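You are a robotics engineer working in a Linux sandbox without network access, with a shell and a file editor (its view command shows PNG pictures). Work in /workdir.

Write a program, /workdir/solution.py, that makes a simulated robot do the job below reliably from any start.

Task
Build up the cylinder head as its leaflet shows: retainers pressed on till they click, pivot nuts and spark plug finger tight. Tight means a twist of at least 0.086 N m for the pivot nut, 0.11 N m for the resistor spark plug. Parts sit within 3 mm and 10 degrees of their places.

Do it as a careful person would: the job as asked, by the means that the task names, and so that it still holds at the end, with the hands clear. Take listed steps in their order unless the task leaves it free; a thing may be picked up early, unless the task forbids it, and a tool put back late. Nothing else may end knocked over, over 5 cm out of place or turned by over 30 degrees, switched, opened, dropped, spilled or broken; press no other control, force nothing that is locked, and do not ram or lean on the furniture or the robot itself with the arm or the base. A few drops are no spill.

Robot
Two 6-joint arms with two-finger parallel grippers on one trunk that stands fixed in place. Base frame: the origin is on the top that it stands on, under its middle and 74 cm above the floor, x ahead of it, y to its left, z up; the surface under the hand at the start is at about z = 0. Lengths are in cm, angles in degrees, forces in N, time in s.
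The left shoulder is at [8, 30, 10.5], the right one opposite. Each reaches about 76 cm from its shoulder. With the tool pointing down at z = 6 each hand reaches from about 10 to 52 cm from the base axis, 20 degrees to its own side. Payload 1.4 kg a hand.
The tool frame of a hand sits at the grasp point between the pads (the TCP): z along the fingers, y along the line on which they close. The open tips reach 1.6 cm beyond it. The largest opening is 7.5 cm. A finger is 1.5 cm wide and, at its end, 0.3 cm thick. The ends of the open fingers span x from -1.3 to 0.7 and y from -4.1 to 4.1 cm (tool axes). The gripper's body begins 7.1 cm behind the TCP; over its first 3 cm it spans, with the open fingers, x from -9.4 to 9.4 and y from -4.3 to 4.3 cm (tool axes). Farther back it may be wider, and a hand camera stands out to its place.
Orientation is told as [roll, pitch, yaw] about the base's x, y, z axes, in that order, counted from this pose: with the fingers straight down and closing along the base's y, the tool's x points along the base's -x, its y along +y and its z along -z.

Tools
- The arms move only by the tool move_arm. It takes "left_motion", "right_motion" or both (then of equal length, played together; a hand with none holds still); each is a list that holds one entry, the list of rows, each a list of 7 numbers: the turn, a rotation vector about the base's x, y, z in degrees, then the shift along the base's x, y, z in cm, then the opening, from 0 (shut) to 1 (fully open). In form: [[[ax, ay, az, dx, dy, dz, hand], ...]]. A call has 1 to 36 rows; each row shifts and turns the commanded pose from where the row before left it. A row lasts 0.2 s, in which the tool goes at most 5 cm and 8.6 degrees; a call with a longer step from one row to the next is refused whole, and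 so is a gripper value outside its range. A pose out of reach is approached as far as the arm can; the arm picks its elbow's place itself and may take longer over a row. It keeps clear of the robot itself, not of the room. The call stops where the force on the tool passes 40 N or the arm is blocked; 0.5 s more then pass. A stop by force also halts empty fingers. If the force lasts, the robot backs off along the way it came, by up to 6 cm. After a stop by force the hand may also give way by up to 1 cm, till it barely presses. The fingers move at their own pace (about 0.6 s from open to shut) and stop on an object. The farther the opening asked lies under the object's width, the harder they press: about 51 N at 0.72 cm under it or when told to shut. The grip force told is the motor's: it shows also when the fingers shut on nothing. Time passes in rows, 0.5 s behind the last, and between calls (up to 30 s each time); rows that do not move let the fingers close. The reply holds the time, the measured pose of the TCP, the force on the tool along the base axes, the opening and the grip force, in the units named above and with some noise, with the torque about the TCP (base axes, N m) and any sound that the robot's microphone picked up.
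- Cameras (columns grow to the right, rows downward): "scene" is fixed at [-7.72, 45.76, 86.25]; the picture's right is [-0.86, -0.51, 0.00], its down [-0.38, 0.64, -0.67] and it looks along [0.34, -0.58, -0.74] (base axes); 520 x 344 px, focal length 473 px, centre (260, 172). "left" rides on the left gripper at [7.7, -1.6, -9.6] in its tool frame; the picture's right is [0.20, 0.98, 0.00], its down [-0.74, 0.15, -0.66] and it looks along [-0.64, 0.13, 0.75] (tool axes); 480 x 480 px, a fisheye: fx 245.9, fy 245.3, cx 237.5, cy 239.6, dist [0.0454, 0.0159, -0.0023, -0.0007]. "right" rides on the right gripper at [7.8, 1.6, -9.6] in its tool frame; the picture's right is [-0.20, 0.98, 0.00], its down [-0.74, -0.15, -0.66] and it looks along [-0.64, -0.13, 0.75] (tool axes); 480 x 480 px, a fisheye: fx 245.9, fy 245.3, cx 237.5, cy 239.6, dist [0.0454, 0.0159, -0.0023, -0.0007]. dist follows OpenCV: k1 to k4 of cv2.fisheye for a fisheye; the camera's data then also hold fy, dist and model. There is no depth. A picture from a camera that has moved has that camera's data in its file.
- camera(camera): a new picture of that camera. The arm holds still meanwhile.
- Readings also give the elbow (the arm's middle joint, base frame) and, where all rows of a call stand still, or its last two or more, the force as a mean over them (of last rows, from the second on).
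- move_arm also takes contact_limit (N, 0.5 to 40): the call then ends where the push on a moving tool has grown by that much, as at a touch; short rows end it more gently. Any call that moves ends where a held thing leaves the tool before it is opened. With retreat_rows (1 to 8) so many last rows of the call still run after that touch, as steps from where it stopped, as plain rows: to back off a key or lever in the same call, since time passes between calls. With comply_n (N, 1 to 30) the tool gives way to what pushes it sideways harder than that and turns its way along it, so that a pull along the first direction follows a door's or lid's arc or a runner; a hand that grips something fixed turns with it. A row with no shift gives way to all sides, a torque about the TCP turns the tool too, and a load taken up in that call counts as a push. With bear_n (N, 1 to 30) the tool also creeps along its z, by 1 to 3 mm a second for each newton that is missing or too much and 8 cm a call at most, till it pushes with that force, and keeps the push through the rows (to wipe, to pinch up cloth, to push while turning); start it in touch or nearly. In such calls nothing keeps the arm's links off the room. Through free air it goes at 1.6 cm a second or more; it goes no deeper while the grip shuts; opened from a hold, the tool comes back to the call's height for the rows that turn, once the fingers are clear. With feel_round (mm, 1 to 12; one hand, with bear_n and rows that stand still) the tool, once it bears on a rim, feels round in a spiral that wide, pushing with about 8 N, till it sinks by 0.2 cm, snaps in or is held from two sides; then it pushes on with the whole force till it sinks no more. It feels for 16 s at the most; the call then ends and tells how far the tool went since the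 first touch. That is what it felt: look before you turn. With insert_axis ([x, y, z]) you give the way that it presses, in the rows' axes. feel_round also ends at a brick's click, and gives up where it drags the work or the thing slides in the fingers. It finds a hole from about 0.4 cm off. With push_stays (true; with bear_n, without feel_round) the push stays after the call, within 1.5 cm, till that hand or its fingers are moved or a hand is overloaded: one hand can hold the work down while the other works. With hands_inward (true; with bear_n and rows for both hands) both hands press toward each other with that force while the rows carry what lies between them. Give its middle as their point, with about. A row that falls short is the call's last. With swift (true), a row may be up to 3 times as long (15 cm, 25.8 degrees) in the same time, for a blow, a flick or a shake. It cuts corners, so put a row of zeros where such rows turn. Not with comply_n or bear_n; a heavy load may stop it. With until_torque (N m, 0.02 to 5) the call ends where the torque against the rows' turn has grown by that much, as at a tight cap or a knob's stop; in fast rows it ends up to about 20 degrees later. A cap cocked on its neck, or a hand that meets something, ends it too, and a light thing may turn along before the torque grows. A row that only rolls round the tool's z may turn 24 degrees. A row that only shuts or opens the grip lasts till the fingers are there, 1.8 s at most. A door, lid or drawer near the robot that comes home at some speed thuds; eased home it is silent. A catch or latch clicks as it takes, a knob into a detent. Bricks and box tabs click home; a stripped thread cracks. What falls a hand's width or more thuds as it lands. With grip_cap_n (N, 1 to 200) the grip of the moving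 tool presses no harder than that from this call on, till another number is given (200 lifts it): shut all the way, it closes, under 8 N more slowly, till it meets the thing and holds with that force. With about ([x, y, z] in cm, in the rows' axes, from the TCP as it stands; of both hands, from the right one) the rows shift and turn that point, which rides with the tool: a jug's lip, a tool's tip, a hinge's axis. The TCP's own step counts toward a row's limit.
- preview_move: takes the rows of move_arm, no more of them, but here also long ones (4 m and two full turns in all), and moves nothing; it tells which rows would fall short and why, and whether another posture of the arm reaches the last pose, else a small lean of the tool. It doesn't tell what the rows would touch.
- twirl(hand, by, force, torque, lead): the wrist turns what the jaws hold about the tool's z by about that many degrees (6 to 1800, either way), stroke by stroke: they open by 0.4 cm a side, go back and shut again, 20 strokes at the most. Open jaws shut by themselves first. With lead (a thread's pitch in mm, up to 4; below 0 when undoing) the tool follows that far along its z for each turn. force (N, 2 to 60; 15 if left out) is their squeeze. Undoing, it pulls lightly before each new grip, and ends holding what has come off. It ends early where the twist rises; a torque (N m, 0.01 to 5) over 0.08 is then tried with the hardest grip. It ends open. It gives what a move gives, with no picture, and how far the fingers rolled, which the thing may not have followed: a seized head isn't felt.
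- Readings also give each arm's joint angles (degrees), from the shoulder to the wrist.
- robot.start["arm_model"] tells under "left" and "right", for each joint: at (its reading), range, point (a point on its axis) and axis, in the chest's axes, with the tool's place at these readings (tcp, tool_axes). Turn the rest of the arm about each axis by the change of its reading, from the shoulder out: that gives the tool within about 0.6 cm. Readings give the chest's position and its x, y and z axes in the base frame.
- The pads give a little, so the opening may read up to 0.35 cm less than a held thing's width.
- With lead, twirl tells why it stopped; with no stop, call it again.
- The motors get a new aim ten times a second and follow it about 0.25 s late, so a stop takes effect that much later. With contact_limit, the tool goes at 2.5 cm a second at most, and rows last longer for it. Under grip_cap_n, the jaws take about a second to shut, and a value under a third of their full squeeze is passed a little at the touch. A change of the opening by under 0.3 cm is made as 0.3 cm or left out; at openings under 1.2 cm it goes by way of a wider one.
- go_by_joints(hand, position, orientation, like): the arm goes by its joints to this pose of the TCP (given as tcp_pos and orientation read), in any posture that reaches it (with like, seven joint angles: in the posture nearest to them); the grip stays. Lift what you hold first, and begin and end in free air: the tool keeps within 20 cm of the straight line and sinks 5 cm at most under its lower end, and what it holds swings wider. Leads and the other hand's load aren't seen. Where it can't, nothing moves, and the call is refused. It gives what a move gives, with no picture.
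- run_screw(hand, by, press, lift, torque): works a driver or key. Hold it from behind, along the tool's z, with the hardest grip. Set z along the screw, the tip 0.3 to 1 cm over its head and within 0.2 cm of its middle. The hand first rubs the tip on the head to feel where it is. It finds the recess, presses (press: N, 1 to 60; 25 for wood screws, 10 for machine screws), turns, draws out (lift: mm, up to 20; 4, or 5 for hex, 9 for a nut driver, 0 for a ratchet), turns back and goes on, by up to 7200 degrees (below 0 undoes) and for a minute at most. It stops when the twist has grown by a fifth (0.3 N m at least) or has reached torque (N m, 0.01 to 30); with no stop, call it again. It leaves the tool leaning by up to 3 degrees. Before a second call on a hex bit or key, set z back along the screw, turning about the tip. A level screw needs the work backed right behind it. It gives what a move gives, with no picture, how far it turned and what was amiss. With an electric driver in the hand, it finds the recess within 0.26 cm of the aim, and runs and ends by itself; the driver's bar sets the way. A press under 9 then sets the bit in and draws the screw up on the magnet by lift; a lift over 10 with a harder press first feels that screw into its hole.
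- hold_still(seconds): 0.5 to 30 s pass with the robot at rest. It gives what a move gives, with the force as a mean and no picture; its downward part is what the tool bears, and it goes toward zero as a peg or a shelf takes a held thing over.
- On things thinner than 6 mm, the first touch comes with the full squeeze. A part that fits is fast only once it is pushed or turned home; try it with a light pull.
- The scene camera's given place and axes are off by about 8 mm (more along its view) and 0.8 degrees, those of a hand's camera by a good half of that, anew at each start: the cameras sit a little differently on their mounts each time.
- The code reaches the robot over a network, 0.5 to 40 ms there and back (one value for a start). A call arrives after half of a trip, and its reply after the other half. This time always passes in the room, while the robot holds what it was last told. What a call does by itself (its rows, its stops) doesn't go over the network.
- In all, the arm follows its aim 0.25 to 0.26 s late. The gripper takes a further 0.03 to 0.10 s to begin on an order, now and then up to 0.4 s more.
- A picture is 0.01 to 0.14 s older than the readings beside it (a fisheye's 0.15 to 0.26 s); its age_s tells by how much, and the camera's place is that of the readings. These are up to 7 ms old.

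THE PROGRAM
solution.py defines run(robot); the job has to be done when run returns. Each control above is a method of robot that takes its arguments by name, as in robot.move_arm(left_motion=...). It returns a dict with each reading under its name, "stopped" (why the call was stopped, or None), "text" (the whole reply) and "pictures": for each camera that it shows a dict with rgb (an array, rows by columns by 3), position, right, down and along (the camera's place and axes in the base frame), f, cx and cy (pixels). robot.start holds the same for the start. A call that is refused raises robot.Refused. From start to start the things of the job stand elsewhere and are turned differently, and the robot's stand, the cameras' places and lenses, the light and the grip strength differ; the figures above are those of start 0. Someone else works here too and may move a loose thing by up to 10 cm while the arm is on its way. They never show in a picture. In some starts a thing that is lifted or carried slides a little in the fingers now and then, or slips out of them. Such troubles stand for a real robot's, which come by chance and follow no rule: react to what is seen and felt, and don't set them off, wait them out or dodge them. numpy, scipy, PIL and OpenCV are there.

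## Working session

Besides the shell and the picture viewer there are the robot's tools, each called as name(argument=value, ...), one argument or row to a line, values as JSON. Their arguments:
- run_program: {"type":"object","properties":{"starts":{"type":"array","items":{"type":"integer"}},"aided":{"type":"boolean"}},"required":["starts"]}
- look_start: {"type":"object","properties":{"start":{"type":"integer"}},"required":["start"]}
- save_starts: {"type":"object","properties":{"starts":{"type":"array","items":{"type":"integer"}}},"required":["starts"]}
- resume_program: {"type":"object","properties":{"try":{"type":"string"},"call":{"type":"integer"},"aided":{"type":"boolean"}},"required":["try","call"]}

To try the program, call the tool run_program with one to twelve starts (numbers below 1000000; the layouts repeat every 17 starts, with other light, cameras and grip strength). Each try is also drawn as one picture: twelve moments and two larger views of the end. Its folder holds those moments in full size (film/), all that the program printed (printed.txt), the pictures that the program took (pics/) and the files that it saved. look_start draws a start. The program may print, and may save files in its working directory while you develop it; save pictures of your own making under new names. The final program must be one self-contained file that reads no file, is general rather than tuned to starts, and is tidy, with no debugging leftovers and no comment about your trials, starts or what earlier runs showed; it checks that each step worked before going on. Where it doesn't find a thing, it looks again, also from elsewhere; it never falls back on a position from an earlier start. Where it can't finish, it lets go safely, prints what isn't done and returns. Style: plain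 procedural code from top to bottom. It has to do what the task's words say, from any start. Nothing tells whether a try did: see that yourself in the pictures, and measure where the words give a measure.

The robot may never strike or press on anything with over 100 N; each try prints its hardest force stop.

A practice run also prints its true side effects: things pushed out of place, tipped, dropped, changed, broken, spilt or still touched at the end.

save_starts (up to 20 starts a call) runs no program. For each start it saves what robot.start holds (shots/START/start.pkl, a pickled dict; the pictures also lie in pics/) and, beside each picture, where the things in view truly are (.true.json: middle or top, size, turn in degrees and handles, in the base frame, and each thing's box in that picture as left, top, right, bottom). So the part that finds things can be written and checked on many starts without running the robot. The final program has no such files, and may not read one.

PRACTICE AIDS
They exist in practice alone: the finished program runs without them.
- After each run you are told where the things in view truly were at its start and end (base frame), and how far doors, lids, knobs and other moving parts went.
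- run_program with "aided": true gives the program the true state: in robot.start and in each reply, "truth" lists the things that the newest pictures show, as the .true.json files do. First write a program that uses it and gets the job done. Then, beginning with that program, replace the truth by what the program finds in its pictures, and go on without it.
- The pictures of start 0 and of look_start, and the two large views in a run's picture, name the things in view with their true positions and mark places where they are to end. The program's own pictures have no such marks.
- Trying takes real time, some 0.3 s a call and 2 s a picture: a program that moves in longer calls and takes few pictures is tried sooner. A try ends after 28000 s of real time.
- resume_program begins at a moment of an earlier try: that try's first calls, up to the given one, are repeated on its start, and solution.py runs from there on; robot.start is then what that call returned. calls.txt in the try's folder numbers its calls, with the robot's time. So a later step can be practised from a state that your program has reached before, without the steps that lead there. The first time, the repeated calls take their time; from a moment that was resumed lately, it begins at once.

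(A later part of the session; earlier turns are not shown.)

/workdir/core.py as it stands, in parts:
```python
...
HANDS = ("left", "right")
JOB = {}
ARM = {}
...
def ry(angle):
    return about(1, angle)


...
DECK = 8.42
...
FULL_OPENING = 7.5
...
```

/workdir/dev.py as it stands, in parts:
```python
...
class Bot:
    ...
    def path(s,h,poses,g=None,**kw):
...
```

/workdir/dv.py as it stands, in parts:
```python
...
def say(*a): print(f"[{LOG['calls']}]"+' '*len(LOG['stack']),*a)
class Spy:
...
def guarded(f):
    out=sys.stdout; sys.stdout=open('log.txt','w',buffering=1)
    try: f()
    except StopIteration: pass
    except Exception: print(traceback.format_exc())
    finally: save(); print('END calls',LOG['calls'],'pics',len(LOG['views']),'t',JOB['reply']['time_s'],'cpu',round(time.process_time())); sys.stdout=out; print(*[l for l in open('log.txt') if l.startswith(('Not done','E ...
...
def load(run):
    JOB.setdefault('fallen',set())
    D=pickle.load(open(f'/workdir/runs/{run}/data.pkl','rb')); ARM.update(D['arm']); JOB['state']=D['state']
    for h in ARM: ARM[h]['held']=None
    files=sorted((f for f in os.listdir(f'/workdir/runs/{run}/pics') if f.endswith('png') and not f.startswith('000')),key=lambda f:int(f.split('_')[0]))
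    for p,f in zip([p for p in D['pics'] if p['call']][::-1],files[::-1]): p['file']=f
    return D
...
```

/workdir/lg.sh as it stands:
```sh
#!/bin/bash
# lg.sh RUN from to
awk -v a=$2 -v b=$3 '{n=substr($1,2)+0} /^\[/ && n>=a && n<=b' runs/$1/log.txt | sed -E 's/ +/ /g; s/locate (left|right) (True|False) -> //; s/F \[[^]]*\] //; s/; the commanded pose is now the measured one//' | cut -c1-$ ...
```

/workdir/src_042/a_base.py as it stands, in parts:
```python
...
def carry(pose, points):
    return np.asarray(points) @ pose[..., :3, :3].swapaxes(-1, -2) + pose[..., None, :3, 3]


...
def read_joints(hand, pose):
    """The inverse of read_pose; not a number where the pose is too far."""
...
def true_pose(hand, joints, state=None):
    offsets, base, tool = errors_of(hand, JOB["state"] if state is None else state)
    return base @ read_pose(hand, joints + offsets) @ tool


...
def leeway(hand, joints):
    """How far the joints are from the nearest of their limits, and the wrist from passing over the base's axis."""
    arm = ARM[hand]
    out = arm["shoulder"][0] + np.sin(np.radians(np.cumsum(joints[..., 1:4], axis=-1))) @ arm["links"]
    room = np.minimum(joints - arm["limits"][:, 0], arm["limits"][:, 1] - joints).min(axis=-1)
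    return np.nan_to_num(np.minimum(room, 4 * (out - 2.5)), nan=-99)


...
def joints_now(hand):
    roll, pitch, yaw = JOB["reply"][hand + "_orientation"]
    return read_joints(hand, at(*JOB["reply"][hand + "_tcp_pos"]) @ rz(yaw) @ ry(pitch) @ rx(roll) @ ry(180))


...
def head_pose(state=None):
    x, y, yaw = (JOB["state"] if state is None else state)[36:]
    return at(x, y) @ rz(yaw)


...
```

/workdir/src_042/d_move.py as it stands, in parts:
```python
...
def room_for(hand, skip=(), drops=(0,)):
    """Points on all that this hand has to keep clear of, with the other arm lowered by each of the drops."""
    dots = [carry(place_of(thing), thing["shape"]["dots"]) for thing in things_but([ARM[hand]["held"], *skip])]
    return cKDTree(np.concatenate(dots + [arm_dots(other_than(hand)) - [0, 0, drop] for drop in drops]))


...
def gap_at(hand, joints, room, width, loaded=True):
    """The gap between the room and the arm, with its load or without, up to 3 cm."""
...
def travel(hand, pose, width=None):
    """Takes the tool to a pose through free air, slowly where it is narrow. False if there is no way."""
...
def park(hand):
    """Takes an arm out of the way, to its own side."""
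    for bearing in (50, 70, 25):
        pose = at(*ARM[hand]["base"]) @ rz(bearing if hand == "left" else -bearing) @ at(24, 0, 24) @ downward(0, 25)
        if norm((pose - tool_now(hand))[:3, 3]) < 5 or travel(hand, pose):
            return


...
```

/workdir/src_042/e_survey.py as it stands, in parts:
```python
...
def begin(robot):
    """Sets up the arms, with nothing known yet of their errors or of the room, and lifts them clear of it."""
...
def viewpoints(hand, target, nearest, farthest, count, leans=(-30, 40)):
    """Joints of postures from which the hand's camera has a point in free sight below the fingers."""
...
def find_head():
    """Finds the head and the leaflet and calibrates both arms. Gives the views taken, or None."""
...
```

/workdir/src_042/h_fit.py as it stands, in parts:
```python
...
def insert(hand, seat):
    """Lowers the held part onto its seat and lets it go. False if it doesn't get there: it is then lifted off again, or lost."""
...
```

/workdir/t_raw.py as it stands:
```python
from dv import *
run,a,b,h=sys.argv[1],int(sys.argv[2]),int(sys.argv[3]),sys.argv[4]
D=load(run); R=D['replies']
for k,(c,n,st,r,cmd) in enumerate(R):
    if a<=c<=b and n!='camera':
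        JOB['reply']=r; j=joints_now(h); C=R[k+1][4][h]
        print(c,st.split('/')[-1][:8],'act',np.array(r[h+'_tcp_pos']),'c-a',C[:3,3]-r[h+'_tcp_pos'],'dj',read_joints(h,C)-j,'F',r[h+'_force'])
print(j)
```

```bash
cd /workdir && cat > t_drift3.py <<'E'
from dv import *
import glob
for run in sorted(os.path.basename(r) for r in glob.glob('runs/'+sys.argv[1])):
    D=load(run); R=D['replies']; allr=[]
    for h in HANDS:
        last=np.zeros(6); on=False
        for k,(c,n,st,r,cmd) in enumerate(R[:-1]):
            C=R[k+1][4][h]
            if n!='move_arm' or C is None or cmd[h] is None or np.allclose(C,cmd[h]) or not st.endswith('travel'): continue
            JOB['reply']=r; j=joints_now(h); dj=read_joints(h,C)-j
            bad=abs(dj[0])>.9 or abs(dj[4])>1.3 or abs(dj[5])>1.2
            if not bad: allr.append(dj)
            if bad!=on: print(run[-5:],h,c,'ON ' if bad else 'off',st[-28:],'at',np.array(r[h+'_tcp_pos']),'dj',dj.round(1),[l for l in r['text'].split('\n') if l and not l.startswith(('left_','right_','chest','time_s','left joints','right joints','stops so','hardest press'))])
            on=bad
    a=np.array(allr); print(run,'range',np.nanmin(a,axis=0).round(1),np.nanmax(a,axis=0).round(1))
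E
python3 t_drift3.py '043_*' | cut -c1-230
```

```text
rt100 left 349 ON  press/travel at [34.72 18.61 15.58] dj [-0.9 -1.   1.  -0.4  0.9 -0.6] []
rt100 left 363 off pick/travel at [41.38  1.44 15.2 ] dj [-0.7  0.3  0.1 -0.1 -0.3 -0. ] []
rt100 left 635 ON  insert/watch/travel at [36.57 25.39 20.72] dj [-1.1 -1.3  1.6 -1.1 -0.5 -0.4] []
rt100 left 768 off pick/travel at [18.28 14.57  5.6 ] dj [-0.3  0.   0.2 -0.4 -0.7  0.5] []
rt100 right 941 ON  pick/travel at [ 32.28 -19.65   5.64] dj [-0.1  1.4  1.  -1.1  1.4 -0.3] []
rt100 right 954 off insert/travel at [28.75 15.48 13.68] dj [ 0.3  0.9 -1.1 -0.7 -0.6  0.2] []
043_start100 range [-0.9 -1.9 -2.  -1.  -0.8 -1. ] [0.9 1.4 1.9 1.1 1.1 1.1]
rt101 left 15 ON  nd_head/calibrate_arm/travel at [42.54 12.   17.03] dj [ 0.7  1.5 -1.6  1.4 -0.9  1.3] []
rt101 left 17 off nd_head/calibrate_arm/travel at [41.42 10.63 18.4 ] dj [-0.2  1.  -0.7 -0.3  0.4 -0.3] []
rt101 left 341 ON  insert/watch/travel at [26.83 17.55 21.49] dj [-2.  -0.4  0.4 -0.9  1.3 -1. ] []
rt101 left 375 off press/park/travel at [21.18 48.83 22.9 ] dj [ 0.  -0.2 -0.4  0.9  0.6 -0.6] []
rt101 left 502 ON  insert/watch/travel at [31.63 12.6  25.91] dj [-1.1 -0.5  0.6 -1.3  0.1 -1.1] []
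rt101 left 545 off pick/park/travel at [20.94 48.72 23.06] dj [-0.5 -0.7 -0.5  0.7  0.9 -1. ] []
rt101 left 564 ON  insert/watch/travel at [30.22 17.79 26.11] dj [-1.6 -1.   0.8 -1.8  0.3 -1.3] []
rt101 left 611 off pick/park/travel at [21.19 48.53 22.61] dj [ 0.3  0.2 -1.3  1.1  0.6 -0.4] []
rt101 left 629 ON  insert/watch/travel at [32.03  9.75 17.32] dj [-1.4  0.5  0.  -0.2  0.6 -1.3] []
rt101 left 663 off tighten/screw/park/travel at [21.23 48.59 22.82] dj [ 0.2 -0.6 -1.2  1.3  0.5  0.3] []
rt101 left 776 ON  pick/travel at [18.13 -1.76  4.35] dj [-1.1 -0.   0.3 -0.4 -0.  -0.7] []
rt101 left 792 off survey/next_view/travel at [50.79  6.86 11.37] dj [-0.6 -0.1  0.7 -0.4 -0.7 -0.7] []
rt101 left 798 ON  survey/next_view/travel at [16.69 13.63 12.85] dj [-1.6  0.8 -0.6  0.9 -0.2 -1.8] []
rt101 left 817 off insert/travel at [28.73 -1.53 16.61] dj [-0.3  0.2 -0.8  0.8 -0.3 -1. ] []
rt101 right 627 ON  insert/travel at [35.51 -1.93 20.05] dj [ 1.3  0.1  0.4 -1.1 -0.9  0.4] []
rt101 right 753 off pick/travel at [45.45 -5.19  5.99] dj [-0.1  1.3 -1.4  0.1 -0.5  0.1] []
rt101 right 791 ON  survey/next_view/park/travel at [ 23.37 -49.19  25.03] dj [-1.  -1.1  0.2  0.5  0.6 -0.3] []
rt101 right 795 off survey/next_view/travel at [ 47.56 -10.73  11.22] dj [-0.   0.7 -1.1  0.2  0.5  0.1] []
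043_start101 range [-0.9 -1.5 -1.9 -1.1 -1.2 -1.1] [0.9 1.7 1.3 2.4 0.9 1. ]
rt102 left 744 ON  insert/watch/travel at [40.1   7.31 20.64] dj [-1.2  1.5 -2.3  0.1 -0.4 -0.9] []
rt102 left 768 off tighten/screw/park/travel at [19.9  47.71 22.66] dj [ 0.  -1.2  0.4  1.3  0.1 -1. ] []
rt102 left 875 ON  insert/travel at [27.06 -5.71 12.06] dj [-1.1  0.7 -1.6  1.7  1.5 -1. ] []
rt102 left 904 off tighten/screw/park/travel at [31.25 -0.84 14.74] dj [ 0.  0. -0.  0.  0.  0.] ['stopped in row 24 (left hand): the force on the tool passed its limit at 44 N (the readings are from after the stop); the commanded
rt102 right 321 ON  insert/watch/travel at [ 20.63 -14.34  20.27] dj [ 1.1 -0.3 -0.  -0.4  0.1  0.4] []
rt102 right 348 off press/park/travel at [ 21.44 -47.83  23.1 ] dj [-0.7 -0.3 -0.5  0.8 -0.2  0.1] []
rt102 right 466 ON  insert/travel at [32.7  -6.86 16.77] dj [ 1.2  0.2 -1.1  1.2 -1.   1.2] []
rt102 right 497 off pick/park/travel at [ 21.55 -47.85  23.26] dj [-0.6 -1.5  0.9  1.   0.6 -1. ] []
rt102 right 536 ON  insert/travel at [33.12 -2.87 16.45] dj [ 0.7 -1.  -0.6  1.6  0.2  1.4] []
rt102 right 591 off pick/park/travel at [ 21.49 -47.72  23.01] dj [-0.7 -0.9 -0.1  1.5  0.6 -0.9] []
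rt102 right 641 ON  tighten/screw/travel at [32.86 -7.18 17.56] dj [ 1.1 -1.6  0.5 -0.2 -0.9  1.3] []
rt102 right 730 off pick/travel at [ 46.39 -28.15   5.32] dj [-0.1  0.6 -0.2 -0.1 -0.3 -0. ] []
rt102 right 742 ON  insert/travel at [32.14 -1.82 18.02] dj [ 0.5  0.6 -0.1  1.4 -1.1  1.2] []
rt102 right 769 off tighten/screw/travel at [33.87 -3.37 19.07] dj [-0.1  0.9 -0.2  0.4  0.6  0.4] []
043_start102 range [-0.9 -1.5 -2.7 -1.  -0.8 -1. ] [0.8 1.7 1.  1.6 0.9 0.9]
art91 left 7 ON  find_head/look_out/travel at [28.55 17.03 25.04] dj [-0.9  0.4 -0.3  0.3  0.3 -0.2] []
art91 left 9 off nd_head/calibrate_arm/travel at [41.52 15.21 19.83] dj [ 0.2  0.5 -0.1 -0.1 -0.5 -0.5] []
art91 left 248 ON  press/travel at [34.43  3.33 16.72] dj [-1.2 -1.   1.  -0.7  0.9 -0.7] []
art91 left 265 off pick/travel at [53.64  5.17  6.26] dj [-0.8 -0.9  2.6 -1.3 -0.2  0.1] []
art91 left 435 ON  pick/travel at [ 40.97 -10.25  17.14] dj [-1.1 -0.4  2.6 -2.2  1.  -0.8] []
art91 left 990 off tighten/screw/park/travel at [24.   49.56 25.02] dj [ 0.3 -3.9  4.4 -0.4 -0.4  0.5] []
art91 left 1123 ON  pick/travel at [ 31.85 -22.28   8.1 ] dj [-1.5  3.1 -1.9 -0.1  1.4 -0.9] []
art91 left 1249 off tighten/screw/park/travel at [24.05 49.71 24.72] dj [ 0.1 -4.   3.8 -0.7  0.   0.2] []
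art91 right 247 ON  press/park/travel at [ 20.99 -48.78  23.63] dj [-1.2  0.5 -0.9  0.6  0.9 -0.9] []
art91 right 286 off insert/watch/travel at [27.07 -3.07 19.63] dj [ 0.6 -0.8  0.6 -0.2  0.1 -0.2] []
043_start91 range [-0.9 -4.  -1.4 -1.6 -0.6 -1.2] [0.7 1.1 4.4 1.5 0.9 0.8]
art92 left 214 ON  insert/travel at [34.34 18.26 16.77] dj [-0.4  1.2 -1.5  0.7  0.6 -1.3] []
art92 left 281 off pick/travel at [22.87  8.91  5.61] dj [-0.7  1.4 -0.3 -0.6 -0.3 -0.4] []
art92 left 295 ON  insert/travel at [34.45 14.24 15.7 ] dj [-0.7  1.1 -1.2  0.6  0.6 -1.5] []
art92 left 337 off press/travel at [34.75 14.08 16.31] dj [-0.7  0.1 -0.2 -0.4 -0.4 -0.5] []
art92 left 351 ON  pick/travel at [42.01 28.59  5.48] dj [-0.8  1.1  0.  -0.1  0.6 -1.4] []
art92 left 365 off insert/travel at [34.49 18.53 15.45] dj [-0.8  0.8 -0.1 -0.2  0.2 -0.7] []
art92 left 402 ON  press/travel at [34.88 17.92 16.55] dj [-1.1 -0.  -0.6  0.3 -0.1 -0.7] []
art92 left 417 off pick/travel at [40.61  0.35 15.57] dj [-0.6  1.7 -1.5  0.4  0.7 -0.6] []
art92 left 493 ON  insert/travel at [38.85 18.9  22.83] dj [-1.2 -0.2 -0.5 -0.1  0.7 -1.3] []
art92 left 525 off pick/travel at [ 12.65 -19.33   6.  ] dj [-0.7  2.1 -2.9  0.5 -0.6 -0.3] []
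art92 left 552 ON  set_down/travel at [32.63 40.15  5.44] dj [-0.9 -0.7  1.5  0.5  0.3 -1.2] []
art92 left 598 off pick/travel at [ 13.85 -18.41   5.81] dj [-0.7  2.1 -2.8  0.7 -0.8 -0.6] []
art92 left 615 ON  pick/travel at [ 13.03 -19.34   5.76] dj [-0.9  0.8 -3.3  1.1 -0.4 -0.3] []
art92 left 626 off pick/park/travel at [22.26 49.19 24.3 ] dj [ 0.  -1.2  0.4  0.5  0.7 -0.3] []
art92 left 678 ON  insert/travel at [36.82 18.62 17.2 ] dj [-1.5 -0.4 -0.1  1.1  1.4 -1.6] []
art92 left 847 off pick/park/travel at [21.91 48.91 24.41] dj [-0.1 -0.6  0.4  0.6 -0.2 -0.2] []
043_start92 range [-0.9 -1.2 -3.8 -1.1 -1.3 -1.1] [0.6 2.7 1.1 2.2 1.  0.9]
art93 left 61 ON  survey/next_view/travel at [17.31 15.23 10.1 ] dj [-1.   0.   0.6 -0.5 -0.7 -1.4] []
art93 left 63 off survey/next_view/travel at [ 17.58 -15.13  14.71] dj [ 0.   1.4 -1.7  0.5 -0.6 -0.2] []
art93 left 297 ON  press/park/travel at [21.32 47.88 23.13] dj [-0.9 -0.4  0.6 -0.5  0.8 -1.3] []
art93 left 315 off pick/travel at [36.28 19.3   4.84] dj [-0.2  1.   0.  -0.7  0.4 -0.4] []
art93 left 397 ON  insert/watch/travel at [37.82  7.07 16.85] dj [-1.3  0.5 -0.1 -0.8  0.1 -0.9] []
art93 left 435 off pick/park/travel at [21.53 47.51 23.03] dj [ 0.   0.  -1.2  0.6  0.5 -0.7] []
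art93 left 536 ON  pick/park/travel at [21.42 47.69 22.96] dj [-0.4 -0.4  0.4  0.3  0.5 -1.2] []
art93 left 575 off insert/watch/travel at [44.5  13.49 23.62] dj [-0.4  0.6 -1.  -0.7 -0.6  0.1] []
art93 left 690 ON  tighten/screw/park/travel at [21.46 47.9  22.75] dj [-0.8 -0.5 -0.2  0.1  0.9 -1.3] []
art93 left 798 off insert/watch/travel at [42.39  9.98 23.21] dj [-0.5  1.  -1.8 -0.6 -0.7 -0.7] []
art93 left 823 ON  tighten/screw/park/travel at [21.44 47.81 22.66] dj [-1.1 -0.6 -0.2  0.7  1.4 -1.8] []
art93 left 916 off pick/travel at [35.92  8.12  5.08] dj [-0.6  0.9 -1.9  0.5  0.7 -1. ] []
art93 left 937 ON  pick/park/travel at [21.47 48.19 22.96] dj [-1.4 -0.9 -0.6  0.9  1.2 -2.2] []
art93 left 953 off insert/watch/travel at [37.48  8.06 16.11] dj [-0.5  0.9 -1.   0.2 -0.6 -0.5] []
art93 left 988 ON  tighten/screw/park/travel at [21.42 48.1  22.76] dj [-1.4 -0.8 -1.1  1.   1.3 -2.5] []
art93 right 79 ON  survey/next_view/travel at [ 13.96 -14.73  10.21] dj [ 0.9 -0.4  0.6  0.2  0.5  0.9] []
art93 right 81 off survey/next_view/travel at [ 50.06 -21.91  11.69] dj [ 0.2  0.8 -0.5 -0.2  0.2  0.6] []
art93 right 112 ON  pick/travel at [15.45 -3.13  5.52] dj [ 0.9  0.8 -0.2 -0.5 -0.7  0.4] []
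art93 right 127 off insert/travel at [38.77 -3.75 17.48] dj [-0.1  0.5 -0.7  0.4 -0.6  0.6] []
art93 right 691 ON  tighten/screw/travel at [32.31 -7.69 16.86] dj [ 1.2  0.5 -0.7 -0.3 -0.6  0.6] []
art93 right 783 off pick/travel at [ 33.61 -16.86   5.32] dj [-0.4  0.9  0.2 -0.3  0.7 -0.7] []
043_start93 range [-0.7 -1.4 -3.1 -1.1 -1.2 -1.2] [0.9 2.  1.3 1.8 1.  0.9]
art94 left 654 ON  insert/watch/travel at [40.15 15.48 24.78] dj [-0.1  0.9 -0.4  0.6 -0.7  1.2] []
art94 left 697 off pick/park/travel at [20.48 48.97 23.61] dj [-0.1  0.1 -1.2  0.6  0.6 -0.6] []
art94 left 901 ON  insert/travel at [35.8  -2.23 18.37] dj [-0.1  0.1  0.9 -0.5  1.4  0.9] []
art94 left 943 off tighten/screw/park/travel at [21.47 48.8  23.08] dj [ 0.2  0.2 -0.9  1.3 -0.3 -0.5] []
art94 right 78 ON  pick/travel at [12.84 -2.47  5.39] dj [ 0.6 -0.4 -0.1  0.4 -1.   1.4] []
art94 right 90 off set_down/travel at [ 35.47 -41.46   4.87] dj [-0.5 -0.9  1.4 -0.4 -0.2  0.1] []
art94 right 96 ON  pick/travel at [ 34.67 -42.06   5.5 ] dj [ 0.1 -0.3  0.8 -0.5 -0.2  1.6] []
art94 right 164 off pick/travel at [ 45.03 -13.3    6.69] dj [ 0.4 -1.4  1.1 -0.7 -0.1  0.9] []
art94 right 182 ON  insert/travel at [34.5  -5.23 17.  ] dj [ 0.9 -0.1  0.   0.1 -1.1  1.5] []
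art94 right 283 off pick/park/travel at [ 23.93 -48.97  24.63] dj [-0.7 -2.2  2.2 -0.9 -0.4  0.1] []
art94 right 299 ON  insert/watch/travel at [ 32.8  -15.66  22.33] dj [ 0.8 -1.4  2.3 -2.8  1.2  2.5] []
art94 right 411 off pick/park/travel at [ 23.61 -49.44  24.4 ] dj [-0.2 -2.2  1.8 -0.1 -0.1  0.5] []
art94 right 427 ON  insert/watch/travel at [ 37.45 -17.53  22.24] dj [ 0.8 -1.2  1.9 -1.6  1.1  1.8] []
art94 right 450 off press/park/travel at [ 23.27 -49.35  24.65] dj [-0.2 -1.3  0.3  0.  -0.9  1. ] []
art94 right 478 ON  insert/travel at [38.75 -5.68 24.14] dj [ 1.3 -0.4  1.4 -0.9 -1.4  1.7] []
art94 right 512 off pick/travel at [ 41.29 -19.89  16.05] dj [ 0.6 -1.9  1.8 -1.2 -0.4  0.8] []
art94 right 523 ON  insert/travel at [38.76 -1.42 24.12] dj [ 1.1 -0.3  1.1 -1.  -1.3  1.3] []
art94 right 618 off pick/travel at [ 28.91 -28.25   5.5 ] dj [ 0.3 -1.6  1.4 -1.1  0.1  0.5] []
art94 right 652 ON  insert/travel at [36.79 -0.99 17.87] dj [ 1.   0.2 -0.1  0.1 -1.4  1.7] []
art94 right 713 off set_down/travel at [ 27.68 -22.29   5.59] dj [ 0.5 -1.   0.4  0.4  1.   0.9] []
art94 right 719 ON  pick/park/travel at [ 23.43 -49.32  24.32] dj [-0.  -1.7  0.   0.3 -1.   1.3] []
art94 right 864 off pick/travel at [ 19.07 -32.99   5.36] dj [-0.1 -0.   0.4 -0.8 -0.4  0.3] []
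043_start94 range [-0.7 -2.2 -3.8 -1.6 -1.1 -0.9] [0.8 2.3 2.5 3.4 1.1 1. ]
043_start95 range [-0.7 -1.1 -1.7 -0.9 -0.8 -0.9] [0.5 1.6 0.9 1.2 1.  0.8]
art96 left 306 ON  pick/travel at [ 4.27 11.93  6.27] dj [-1.1  0.   1.  -1.8 -0.5 -1.3] []
art96 left 321 off insert/travel at [28.78  2.2  16.18] dj [-0.2  1.2 -1.   0.3  0.6  0.2] []
art96 left 417 ON  insert/watch/travel at [37.87 13.31 21.79] dj [-0.9  0.2  1.4 -1.1 -0.8  0.3] []
art96 left 445 off pick/park/travel at [22.94 49.14 25.03] dj [ 0.3 -1.5  1.2 -0.4  0.1 -0.3] []
art96 left 464 ON  insert/watch/travel at [29.47 14.12 24.88] dj [-1.1 -0.7  1.6 -1.3 -0.5 -0.3] []
art96 left 536 off pick/park/travel at [22.79 49.44 25.01] dj [ 0.2 -2.1  1.6 -0.3 -0.8  0.2] []
art96 left 553 ON  insert/watch/travel at [35.    5.99 20.84] dj [-0.9  0.5  0.8 -1.5 -0.9 -0.3] []
art96 left 577 off tighten/screw/travel at [31.12 -2.02 19.38] dj [-0.8  0.9  1.1 -0.6  0.7 -0.7] []
art96 right 403 ON  pick/travel at [ 35.79 -19.02  15.32] dj [-1.  -0.7  0.6 -0.5  1.  -1. ] []
art96 right 415 off insert/travel at [33.72  3.04 23.58] dj [ 0.   0.4 -0.3  0.1 -0.1  0.3] []
art96 right 489 ON  pick/park/travel at [ 21.47 -48.29  23.91] dj [-0.9  0.4 -0.1  0.2  0.8 -0.8] []
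art96 right 537 off pick/travel at [28.31 -8.9   5.5 ] dj [-0.3 -0.6  0.6 -0.1 -0.3 -1. ] []
art96 right 576 ON  tighten/screw/park/travel at [ 21.76 -48.51  23.98] dj [-1.3 -0.2 -0.9  0.5  0.5 -1.2] []
art96 right 668 off pick/travel at [ 32.15 -14.5    5.31] dj [ 0.2  0.3  0.5  0.1  0.1 -0.5] []
art96 right 688 ON  pick/park/travel at [ 22.13 -48.32  23.99] dj [-2.2 -0.2 -0.8  0.6  0.9 -1.3] []
art96 right 861 off insert/watch/travel at [32.01 -7.   16.28] dj [ 0.2 -0.7  1.5 -0.4  0.6 -0.3] []
art96 right 885 ON  tighten/screw/park/travel at [ 22.32 -48.51  24.08] dj [-2.4 -0.9 -0.   0.4  0.9 -1.3] []
043_start96 range [-0.8 -2.1 -1.5 -1.3 -0.9 -1. ] [0.7 1.2 2.  1.3 1.  0.8]
art97 left 163 ON  pick/park/travel at [20.53 47.77 23.19] dj [ 1.1  0.   0.2  0.1 -0.2  0.4] []
art97 left 184 off insert/watch/travel at [33.07  3.49 20.35] dj [-0.3 -0.2  0.8 -0.4 -0.4 -0. ] []
art97 right 411 ON  insert/travel at [ 38.56 -12.76  22.92] dj [ 1.   1.1 -1.3  0.5 -0.8  0.2] []
art97 right 443 off pick/travel at [ 32.98 -26.22   5.22] dj [ 0.5  0.9 -0.3 -0.1 -0.3  1.1] []
043_start97 range [-0.8 -1.3 -3.4 -1.1 -1.  -1.1] [0.9 1.9 1.  1.9 0.9 1.1]
art98 left 62 ON  survey/next_view/park/travel at [23.48 49.28 24.59] dj [ 1.1  0.5 -1.1  0.1 -0.7  0.2] []
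art98 left 67 off survey/next_view/travel at [ 2.28 47.28  8.26] dj [0.1 0.9 0.1 0.4 0.  0.2] []
art98 left 136 ON  travel at [18.02 21.96 12.19] dj [ 0.2 -1.  -0.7  0.7  0.3  1.3] []
art98 left 138 off pick/travel at [36.41  2.35  7.17] dj [-0.   0.7 -1.   0.2 -0.4  0.2] []
art98 left 308 ON  pick/travel at [-4.39 18.21 12.12] dj [-1.2  0.7  0.  -0.1  0.4 -0.4] []
art98 left 324 off insert/travel at [23.5   6.23 16.51] dj [-0.3  0.1 -0.4  1.   0.  -0. ] []
art98 left 421 ON  pick/park/travel at [23.7  49.04 24.83] dj [ 2.  -0.3  0.8 -0.1 -0.9  1.4] []
art98 left 621 off tighten/screw/travel at [26.57  1.78 19.6 ] dj [-0.5 -1.2  1.9 -0.4  0.6 -0.5] []
art98 left 717 ON  pick/travel at [10.71 14.12  6.26] dj [-1.1 -0.7  0.7 -0.2  0.8 -1.3] []
art98 left 728 off set_down/travel at [44.56 41.69  5.56] dj [ 0.5  0.1  0.4 -0.1 -0.5 -0.4] []
art98 right 573 ON  insert/travel at [27.23  3.41 17.72] dj [ 0.3  0.6  0.4  0.7  0.9 -1.4] []
art98 right 620 off tighten/screw/park/travel at [ 21.58 -49.24  23.41] dj [-0.5 -0.6 -1.1  1.  -0.1 -1. ] []
art98 right 749 ON  insert/watch/travel at [22.66  2.1  20.08] dj [ 1.2 -0.5  0.2 -0.2 -0.3 -0.1] []
art98 right 772 off tighten/screw/park/travel at [ 21.76 -49.09  23.63] dj [-0.9 -0.3 -1.   1.  -0.2 -0.6] []
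art98 right 863 ON  pick/travel at [ 16.18 -16.05   5.09] dj [ 1.2 -0.3  0.9 -0.1 -0.6  0.2] []
art98 right 915 off tighten/screw/park/travel at [ 21.86 -49.47  23.19] dj [-0.5 -0.1 -1.2  1.6 -0.6 -0.4] []
043_start98 range [-0.9 -2.3 -1.4 -2.3 -1.  -1.1] [0.7 1.4 3.7 1.6 0.8 1.2]
art99 left 852 ON  insert/watch/travel at [38.79  3.38 16.74] dj [-0.4 -1.2  1.8 -2.  -0.2 -1.5] []
art99 left 913 off tighten/screw/park/travel at [20.25 48.24 22.77] dj [ 0.8 -0.3  0.1  1.   0.8 -0.1] []
art99 right 38 ON  nd_head/calibrate_arm/travel at [23.97 -9.29 19.61] dj [-0.1 -0.6  0.8 -0.8 -0.2 -1.2] []
art99 right 40 off find_head/park/travel at [ 22.79 -48.25  24.16] dj [-0.4  0.3 -0.6  0.6  0.5  0.7] []
art99 right 183 ON  insert/watch/travel at [ 29.95 -15.48  21.14] dj [ 1.3 -0.1  1.2 -1.6 -0.1  0.1] []
art99 right 212 off pick/travel at [47.52 -9.59  6.11] dj [ 0.5  0.8  0.3 -0.5 -0.4 -0.2] []
art99 right 527 ON  insert/watch/travel at [ 46.05 -16.86  24.27] dj [ 1.  -0.2  0.9 -1.4  0.3  0.9] []
art99 right 549 off pick/travel at [ 25.78 -42.89   5.06] dj [-0.   0.5  1.2  0.  -0.2  0.6] []
art99 right 563 ON  insert/travel at [36.   -6.52 18.7 ] dj [ 1.  -0.1  0.4 -1.1 -0.8  0.9] []
art99 right 592 off tighten/screw/travel at [37.6  -6.32 18.9 ] dj [ 0.5  0.7 -0.5  0.1  0.3  0.4] []
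043_start99 range [-0.6 -1.2 -7.5 -1.2 -1.3 -0.7] [0.8 4.2 2.1 3.8 1.  0.9]
```

```bash
cd /workdir && cat > x_sync.py <<'E'
from dv import *
from scipy.spatial.transform import Rotation
C=core
def dj(h): return (read_joints(h,ARM[h]['command'])-joints_now(h)).round(1)
def go(robot):
    C.begin(Spy(robot))
    if not C.find_head(): return
    rng=np.random.default_rng(1); JOB['floor']=6
    for hand in HANDS:
        room=room_for(hand); P=viewpoints(hand,carry(head_pose(),[[-2,0,DECK]])[0],15,30,4000,(-30,60)); n=0
        for j in P:
            if gap_at(hand,j,room,FULL_OPENING)>2.9 and C.travel(hand,true_pose(hand,j),FULL_OPENING):
                a=dj(hand); t=JOB['reply']['time_s']; p0=np.array(JOB['reply'][hand+'_tcp_pos']); c=ARM[hand]['command']
                if n%2:
                    try: JOB['reply']=JOB['robot'].go_by_joints(hand=hand,position=c[:3,3].tolist(),orientation=Rotation.from_matrix((c@ry(180))[:3,:3]).as_euler('xyz',degrees=True).tolist(),like=JOB['reply'][hand+'_joint angles'])
                    except JOB['robot'].Refused as e: say('REF',e)
                say('SYNC',hand,a,dj(hand) if n%2 else '',round(JOB['reply']['time_s']-t,1),np.array(JOB['reply'][hand+'_tcp_pos'])-p0,'lee',leeway(hand,j).round())
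                n+=1
                if n==16: break
        C.park(hand)
def run(robot): guarded(lambda:go(robot))
E
cat > solution.py <<'E'
import sys; sys.path.insert(0,'/workdir')
from x_sync import run
E
```

```text
(no output)
```

run_program(
  starts=[91],
  aided=true,
)

```text
start 91: the program ran to its end; ended at 194 s after 90 calls; force stops 0; side effects: none; picture: runs/044_start91/film.png
truly, at the start (base frame, cm): push rod guide middle [42.0, 20.2, 0.8], turned -83.0 degrees; valve spring middle [14.2, 9.7, 1.5], turned -136.0 degrees; push rod middle [41.1, -9.7, 6.1], turned -90.0 degrees; rocker arm middle [24.7, -1.6, 0.9], turned -145.0 degrees; valve spring middle [36.4, 22.0, 1.5], turned -64.0 degrees; push rod middle [41.1, -14.1, 6.1], turned -90.0 degrees; rocker arm middle [26.6, -24.7, 0.9], turned -93.0 degrees; spring retainer middle [23.7, 8.0, 0.5], turned 114.0 degrees; pivot nut middle [33.2, -12.9, 0.8], turned -126.0 degrees; spring retainer middle [46.9, 4.8, 0.5], turned 124.0 degrees; pivot nut middle [25.3, -36.3, 0.8], turned 99.0 degrees; resistor spark plug middle [31.6, -21.2, 0.9], turned -116.0 degrees; cylinder head leaflet middle [65.2, 4.4, 13.3], turned -85.0 degrees
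truly, at the end (base frame, cm): push rod guide middle [42.0, 20.2, 0.8], turned -83.0 degrees; valve spring middle [14.2, 9.7, 1.5], turned -136.0 degrees; push rod middle [41.1, -9.7, 6.1], turned -90.0 degrees; rocker arm middle [24.7, -1.6, 0.9], turned -145.0 degrees; valve spring middle [36.4, 22.0, 1.5], turned -64.0 degrees; push rod middle [41.1, -14.1, 6.1], turned -90.0 degrees; rocker arm middle [26.6, -24.7, 0.9], turned -93.0 degrees; spring retainer middle [23.7, 8.0, 0.5], turned 114.0 degrees; pivot nut middle [33.2, -12.9, 0.8], turned -126.0 degrees; pivot nut middle [25.3, -36.3, 0.8], turned 99.0 degrees; resistor spark plug middle [31.6, -21.2, 0.9], turned -116.0 degrees
END calls 90 pics 18 t 194.4 cpu 10
```

```bash
cd /workdir; grep -E "SYNC|REF|Error|go_by" runs/044_start91/log.txt | sed -E 's/ +/ /g' | cut -c1-170
```

```text
[41] SYNC left [-0.3 0.3 0.2 -0.3 0.3 0.3] 0.0 [0. 0. 0.] lee 47.0
[43] SYNC left [ 0.3 0.2 -0.5 0.6 -0.5 -0.3] [ 0.3 0.2 -0.5 0.5 -0.4 -0.3] 0.7 [-0.05 0.04 -0.01] lee 18.0
[44] SYNC left [ 0.2 -0.6 0.7 0.2 -0.8 0.3] 0.0 [0. 0. 0.] lee 10.0
[46] SYNC left [ 0.1 0.1 0.2 -0.4 -0.1 -0. ] [ 0. 0.1 0.2 -0.3 -0.1 -0. ] 0.7 [0.03 0.05 0. ] lee 44.0
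[47] SYNC left [-0.4 0.7 -0.5 0.3 0.7 -0.5] 0.0 [0. 0. 0.] lee 14.0
[49] SYNC left [ 0.3 -0.3 0.1 0.5 -0.6 -0.3] [ 0.3 -0.3 0. 0.5 -0.6 -0.4] 0.7 [-0.04 0. -0.01] lee 5.0
[50] SYNC left [-0.4 -0.2 0.1 -0.4 0.4 0.3] 0.0 [0. 0. 0.] lee 47.0
[52] SYNC left [-0.4 0.7 -1.1 1.1 0.7 0.2] [-0.3 0.7 -1.1 0.9 0.6 0.2] 0.7 [-0.04 0.04 -0.01] lee 23.0
[53] SYNC left [ 0.1 0.7 0.3 -0.4 -0.5 -0.4] 0.0 [0. 0. 0.] lee 28.0
[55] SYNC left [-0.6 -0.3 0.5 0.6 1. -0.9] [-0.4 -0.3 0.4 0.5 0.6 -0.3] 0.7 [-0.03 -0.03 -0.02] lee 23.0
[56] SYNC left [ 0.2 0.3 -0.5 0.3 -0.2 -0.3] 0.0 [0. 0. 0.] lee 20.0
[58] SYNC left [-0.8 -0.4 -0.4 0.1 0.6 0.1] [-0.3 -0.5 -0.3 0.1 0.4 0.2] 0.7 [-0.13 -0.15 0.02] lee 19.0
[59] SYNC left [ 0.3 0.4 -0.4 0.5 -0.7 0.3] 0.0 [0. 0. 0.] lee 17.0
[61] SYNC left [ 0.1 -0.4 0.8 -0.9 -0.2 0.1] [ 0.1 -0.5 0.6 -0.9 -0.2 0. ] 0.7 [ 0. 0.03 -0.11] lee 54.0
[62] SYNC left [ 0.1 0. 0.1 0.6 -0.1 0. ] 0.0 [0. 0. 0.] lee 41.0
[64] SYNC left [ 0.2 0.4 0.5 0.3 -0.2 -0.5] [ 0.2 0.5 0.3 0.3 -0.3 -0.4] 0.8 [-0.07 0.04 -0.11] lee 28.0
[66] SYNC right [-0. 0.5 -0.2 0.4 0.6 0. ] 0.0 [0. 0. 0.] lee 6.0
[68] SYNC right [ 0.3 -1.1 0.4 -1.1 -0.4 -0.5] [ 0.3 -1.1 0.4 -1.1 -0.4 -0.5] 0.7 [0. 0. 0.] lee 20.0
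[69] SYNC right [-0.1 -0.5 0.6 -0.4 0.1 -0.2] 0.0 [0. 0. 0.] lee 26.0
[71] SYNC right [ 0.2 0.6 -0.8 0.7 -0.3 0.3] [ 0.2 0.4 -0.4 0.3 -0.2 0.1] 0.7 [-0.02 0.02 0.07] lee 23.0
[72] SYNC right [ 0.3 0.5 0.1 -0.8 -0.4 -0.4] 0.0 [0. 0. 0.] lee 26.0
[74] SYNC right [ 0.3 0.7 0. 0.8 -0.8 0.7] [ 0.3 0.8 -0.1 0.8 -0.8 0.7] 0.7 [-0.03 -0.05 -0.05] lee 20.0
[75] SYNC right [-0.3 -0.7 -0.6 0. 0.3 -0.4] 0.0 [0. 0. 0.] lee 21.0
[77] SYNC right [-0.4 -0.7 -0.2 0.1 0.6 -0.3] [-0.4 -0.7 -0.2 0. 0.6 -0.3] 0.7 [0. 0. 0.01] lee 22.0
[78] SYNC right [-0.5 0.9 -0.6 -0.1 0.9 -0.7] 0.0 [0. 0. 0.] lee 27.0
[80] SYNC right [ 0.2 0.7 -0.7 0.4 -0.2 0.3] [ 0.2 0.7 -0.7 0.5 -0.2 0.3] 0.7 [ 0.01 0. -0.01] lee 19.0
[81] SYNC right [ 0.5 -0.7 0.6 -0.7 -0.8 0.3] 0.0 [0. 0. 0.] lee 40.0
[83] SYNC right [-0.3 -0.4 0.3 0.1 0.6 -0.3] [-0.3 -0.4 0.3 0.1 0.6 -0.3] 0.7 [ 0. -0.01 -0.01] lee 42.0
[84] SYNC right [ 0. 1.2 -1.1 0.6 -0.3 0.3] 0.0 [0. 0. 0.] lee 13.0
[86] SYNC right [-0.2 -0.6 0.5 -0.6 -0.6 0.3] [-0.2 -0.6 0.5 -0.6 -0.6 0.3] 0.7 [0. 0. 0.] lee 50.0
[87] SYNC right [ 0.4 0.8 -0.8 0.6 0.4 0. ] 0.0 [0. 0. 0.] lee 8.0
[89] SYNC right [-0.4 -1.1 0.4 -0.8 0.7 0.2] [-0.4 -1.1 0.2 -0.5 0.6 0.3] 0.7 [ 0.06 0.05 -0.01] lee 17.0
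```

```bash
cd /workdir && cat > t_drift4.py <<'E'
from dv import *
import glob
for run in sorted(os.path.basename(r) for r in glob.glob('runs/'+sys.argv[1])):
    D=load(run); R=D['replies']
    for h in HANDS:
        seq=[]
        for k,(c,n,st,r,cmd) in enumerate(R[:-1]):
            C=R[k+1][4][h]
            if n=='move_arm' and st.endswith('/screw') and not np.allclose(C,cmd[h]) and not r['stopped']:
                JOB['reply']=r; j=joints_now(h); seq.append((c,read_joints(h,C)-j,j[5]))
            elif not st.endswith('/screw') and seq:
                back=[s for s in seq[1:] if abs(s[2]-seq[2][2])<8] if len(seq)>8 else []
                if len(back)>5: print(run[-3:],h,back[0][0],len(back),back[0][1].round(1),(back[-1][1]-back[0][1]).round(1))
                seq=[]
E
python3 t_drift4.py '043_*' | cut -c1-130
```

```text
100 left 688 19 [-1.3  0.5 -0.3  0.3  0.7 -1.3] [ 1.1 -0.6  0.5 -1.  -0.6  1.4]
100 left 837 20 [-0.6  0.5 -0.6  0.2  0.8 -0.7] [ 0.2 -0.5  0.4 -0.3 -0.4  1.1]
100 left 999 13 [-0.3  0.4 -0.5  0.4  0.5 -0.2] [ 0.2 -0.7  0.5 -0.8 -0.2  0.7]
101 right 673 19 [ 0.6  1.1 -0.7 -0.  -0.1  0.6] [-0.8 -0.5  0.3  0.5  0.2 -0.6]
101 right 859 19 [-0.2  1.5 -2.1  1.3  0.6 -0.2] [-0.4 -1.1  2.2 -1.  -0.1 -0.1]
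101 right 1002 13 [ 0.1  0.4 -0.4  0.4  0.3 -0.1] [-0.5  0.   0.1 -0.   0.1 -1. ]
102 right 650 19 [ 0.5 -0.5 -0.1  0.6  0.3  0.1] [-0.7  0.6 -0.2 -0.7 -0.2 -0.1]
102 right 781 18 [-0.3  0.9 -0.7  0.6  0.6 -0.6] [ 0.1 -0.7  0.6 -0.5 -0.5  0.6]
102 right 916 13 [-0.1  0.6 -0.3 -0.4  0.9 -0.7] [-0.1 -0.4  0.   0.3 -0.4  1.2]
t91 right 807 17 [-0.2  0.3  0.2 -0.2  0.3 -0.4] [-0.   0.1 -0.1 -0.5 -0.1  1.2]
t91 right 998 30 [-0.5  1.7 -2.7  1.8  0.7 -0.6] [ 0.3 -1.2  2.1 -1.3 -0.8  0.8]
t91 right 1259 10 [-0.2  0.5 -0.3  0.   0.4 -0.2] [-0.1  0.1 -0.1 -0.1 -0.2  0.4]
t92 left 763 20 [-1.3  0.4 -0.5  0.6  0.3 -1.3] [ 1.   0.   0.  -0.5 -0.1  1.2]
t92 left 919 19 [-0.2  0.4 -0.2  0.2  0.5 -0.4] [-0.1 -0.1 -0.1 -0.1 -0.1  0.8]
t92 left 1070 13 [-0.   0.   0.1  0.2  0.3 -0.1] [-0.1  0.1 -0.4  0.   0.3  0.4]
t93 right 703 19 [ 0.6  1.  -0.7 -0.1 -0.1  0.4] [-0.8 -1.   1.1 -0.3  0.6  0. ]
t93 right 835 19 [-0.1  0.7 -0.8  0.5  0.4 -0.2] [-0.3 -0.7  1.2 -1.1 -0.4  1.1]
t93 right 997 13 [-0.5  0.6 -0.5  0.3  0.3 -0.8] [ 0.2  0.2 -0.3 -0.1  0.1  1.2]
t94 right 788 18 [ 0.3  0.  -0.2 -0.3  0.7  0.8] [-0.1  0.5 -0.6  0.8 -0.9 -0.6]
t94 right 955 19 [-0.3  0.6 -0.4  0.3  0.4 -0.4] [ 0.5 -0.4  0.6 -0.5 -0.4  0.2]
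t94 right 1089 12 [-0.5  0.7 -0.6  0.2  0.5 -0.4] [ 0.2 -0.2 -0.1  0.2  0.   0.2]
t96 left 587 19 [-0.9  1.1 -0.6 -0.1  0.7 -0.9] [ 0.6 -0.1 -0.3  0.3 -0.6  1.2]
t96 left 751 18 [-0.3  0.5 -0.   0.   0.6 -0.3] [ 0.   0.1 -0.7  0.2 -0.4  0.4]
t96 left 897 12 [-0.6  0.4 -0.4  0.3  0.6 -0.8] [ 0.2  0.1 -0.3 -0.  -0.3  0.7]
t97 right 606 19 [ 0.4  1.  -1.2  0.4  0.3  0.2] [-0.4 -0.9  1.2 -0.9 -0.1  0.1]
t97 right 742 19 [-0.3  0.8 -1.   0.7  0.4 -0.7] [-0.2 -1.1  1.4 -1.3  0.   0.6]
t97 right 901 13 [-0.6  0.2 -0.1  0.3  0.8 -0.8] [ 0.4 -0.2 -0.1 -0.4 -0.3  1.5]
t98 left 631 19 [-0.3 -1.   1.5 -0.2  0.3 -0.7] [ 0.3 -0.2 -0.5 -0.3 -0.   1.2]
t98 left 782 19 [-0.2  0.1 -0.3  0.8  0.4 -0.5] [ 0.1  0.4 -0.1 -0.6  0.1  0.6]
t98 left 924 13 [-0.3  0.3 -0.4  0.3  0.4 -0.3] [-0.1 -0.2  0.1 -0.5 -0.1 -0.1]
t99 right 601 19 [ 0.6  1.  -0.9  0.4 -0.   0.3] [-0.3 -1.1  1.4 -1.2  0.  -0. ]
t99 right 755 19 [-0.2  0.7 -0.7  0.8  0.3 -0.5] [-0.3 -0.6  1.3 -1.5  0.   0.8]
t99 right 925 13 [-0.2  0.8 -1.1  0.9  0.3 -0.3] [-0.1 -0.5  0.6 -0.7 -0.1  0.7]
```

```bash
cd /workdir && python3 t_raw.py 043_start95 168 176 left | cut -c1-150; python3 t_raw.py 043_start102 148 155 right | cut -c1-150;  python3 t_raw.py 043_start98 709 716 left | cut -c1-150; grep -h "feel_table" runs/043*/log.txt | awk '{print $(NF)}' | wc -l; grep -h -A1 "feel_table.*True" runs/043*/log.txt | grep see_on | sed -E 's/ +/ /g' | awk '{gsub(/[\[\]]/," "); k=$4; z=$(NF); if (z ~ /s\)/) z=$(NF-1); r=(k=="guide")?0.8:(k=="spring")?1.5:(k=="retainer")?0.45:(k=="rocker")?0.85:(k=="nut")?0.75:0.97; printf "%.1f\n", z-r}' | sort -n | uniq -c | tr '\n' ';'
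```

```text
168 travel act [34.41  3.49 16.49] c-a [-0.07 -0.21 -0.34] dj [-0.11  0.8  -0.4   0.29 -0.42 -0.05] F [-2.2, 2.4, -0.5]
169 travel act [22.68  5.21  7.  ] c-a [ 0.12  0.03 -0.49] dj [-0.02  0.74  0.35 -0.64  0.44  0.05] F [0.2, 0.6, 1.2]
171 reach_fo act [23.64  5.48  6.34] c-a [ 0.14 -0.02 -0.44] dj [ 0.26  0.7   0.27 -0.78 -0.2   0.58] F [-0.8, 0.8, -0.5]
173 settle act [23.57  5.46  6.01] c-a [-0.08 -0.19 -0.43] dj [-0.14  0.68  0.26 -0.7  -0.29 -0.18] F [-0.1, -0.5, 1.0]
174 settle act [23.82  5.24  6.19] c-a [-0.1  -0.07 -0.52] dj [ 0.02  0.48  0.68 -0.93 -0.41 -0.22] F [0.9, 0.2, 1.7]
175 feel_tab act [23.73  4.99  2.98] c-a [-0.04  0.05 -2.17] dj [ 0.76  2.77  2.15 -3.94 -1.41  0.03] F [-6.2, 1.0, 14.7]
176 rise act [23.8   5.18  6.97] c-a [ 0.08 -0.14  0.6 ] dj [ 0.3  -0.58 -0.72  0.53 -0.61  0.23] F [0.6, -0.1, -1.1]
[-56.77   1.26 101.69  63.17  16.45 -54.26]
149 travel act [29.89 -6.8  15.19] c-a [-0.01  0.04  0.25] dj [ 0.28  0.8  -1.56  1.47 -0.42  0.03] F [-1.4, -0.6, -1.5]
150 travel act [18.97 -5.91  5.86] c-a [-0.07  0.09 -0.01] dj [ 0.6   0.46 -0.38  0.3  -0.61 -0.05] F [-0.6, 0.1, 0.9]
152 reach_fo act [19.24 -5.2   5.57] c-a [-0.08  0.29  0.28] dj [ 0.7   0.51 -1.1   0.87 -0.68  0.68] F [0.9, 0.2, -0.2]
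154 feel_tab act [19.44 -4.69  2.42] c-a [-0.31 -0.21 -1.41] dj [ 0.07  2.2   1.08 -1.57  0.47  0.53] F [-7.0, -3.9, 14.2]
155 rise act [19.65 -4.75  5.99] c-a [-0.22  0.27  0.84] dj [ 0.67 -0.6  -1.35  1.56 -0.18  0.54] F [0.3, -0.7, -0.8]
[ 65.95  -6.51 112.68  52.26 -15.46  32.38]
710 travel act [25.99  2.37 18.48] c-a [ 0.02  0.02 -0.03] dj [ 0.06  0.11 -0.07  0.11 -0.02 -0.07] F [0.0, 0.3, 0.9]
711 travel act [10.83 14.21  5.91] c-a [-0.17  0.08 -0.22] dj [-0.27  0.05  0.49 -0.3  -0.17  0.14] F [0.4, -0.7, 1.1]
713 reach_fo act [10.88 14.18  5.44] c-a [ 0.01  0.14 -0.13] dj [-0.13 -0.65  0.64 -0.42  0.28  0.48] F [0.3, -0.1, 0.7]
715 feel_tab act [10.9  14.06  3.07] c-a [-0.06  0.18 -1.82] dj [-0.17  1.98  3.21 -4.55  0.23  0.03] F [-5.6, 9.6, 21.4]
716 rise act [11.06 14.02  6.14] c-a [0.05 0.04 0.36] dj [ 0.16 -0.66 -0.44  0.62 -0.    0.33] F [-0.4, 0.1, -1.4]
[-64.17 -25.92 124.58  71.27   2.48 -45.43]
153
      3 -0.1;     10 -0.0;     23 0.0;     53 0.1;     38 0.2;     16 0.3;      2 0.4;      2 0.5;      1 0.6;      1 0.7;      1 0.8;
```

```bash
cd /workdir && ./lg.sh 043_start102 885 912 190 | head -30; python3 t_raw.py 043_start102 897 906 left | cut -c1-150; rm -f v/a.png; python3 show.py 043_start102 895:912 3
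```

```text
[890] [-7.1 0.22 8.89] tilt [-0.66 -0.11] s 0.69 0.16 ih [-0.07 0.08 0.36 -7.29] w 2.09 T[24.7, -3.7, 12.6] y-30.0 t2 z[8.9, 16.3] 
[894] [-7.25 -0.02 8.86] tilt [0.07 0.09] s 0.71 0.14 ih [-0.04 0.08 0.32 -7.18] w 2.09 T[24.6, -3.9, 12.5] y-30.0 t1 z[8.8, 16.2] 
[899] [-7.02 -0.19 7.78] tilt [-1.29 1.49] s 0.73 0.10 ih [-0.01 0.11 0.47 -7.54] w 2.05 T[24.8, -4.0, 11.5] y-39.0 t0 z[7.8, 15.1] 
[899] pass_gates left [-7.2 0. 7.8] True -> True 
[903] see_seated left plug True -> 0.59 T[24.8, -4.0, 11.5] y-39.0 t0 z[7.8, 15.1] 
[903] seated left plug True True -> True 
[903] insert left [-7.2 0. 7.8] -> True (4s)
[903] choose_turn left plug -> (2.13,25,0,120) 
[903] choose_turn right plug -> (1.12,20,110,120) 
[904] ! move_arm tighten/screw/park/travel ['stopped in row 24 (left hand): the force on the tool passed its limit at 44 N (the readings are from after the stop)']
[904] travel left [21.44 48.39 24. ] -> False NO WAY 
897 wiggle act [25.63 -2.71 11.68] c-a [-0.33 -0.31 -0.93] dj [-0.43  2.47 -2.04  2.45 -1.13 -2.82] F [-0.1, 0.5, 2.2]
900 let_go act [25.6  -2.72 11.55] c-a [-0.3 -0.3 -0.8] dj [-0.45  2.41 -2.    2.39 -0.73 -2.71] F [0.1, -0.1, 0.7]
901 rise act [25.6  -2.19 13.85] c-a [-0.21 -0.67  0.64] dj [-0.49  0.74 -2.43  1.65  0.04 -1.12] F [-0.6, -0.1, -1.6]
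904 travel act [31.25 -0.84 14.74] c-a [ 0. -0.  0.] dj [ 0.  0. -0.  0.  0.  0.] F [-0.2, -1.3, 0.3]
905 travel act [31.06 -0.82 14.53] c-a [ 0.19 -0.02  0.21] dj [ 0.24 -0.27  0.14 -0.55 -0.09  0.13] F [-0.4, 0.9, -0.5]
906 travel act [13.27 50.7  22.94] c-a [-0.17  0.01  0.39] dj [ 0.37 -0.1  -0.84  0.5   0.13 -0.25] F [1.2, -0.2, -0.8]
[ 69.32 -15.07  79.21  95.86   2.52  -2.8 ]
```

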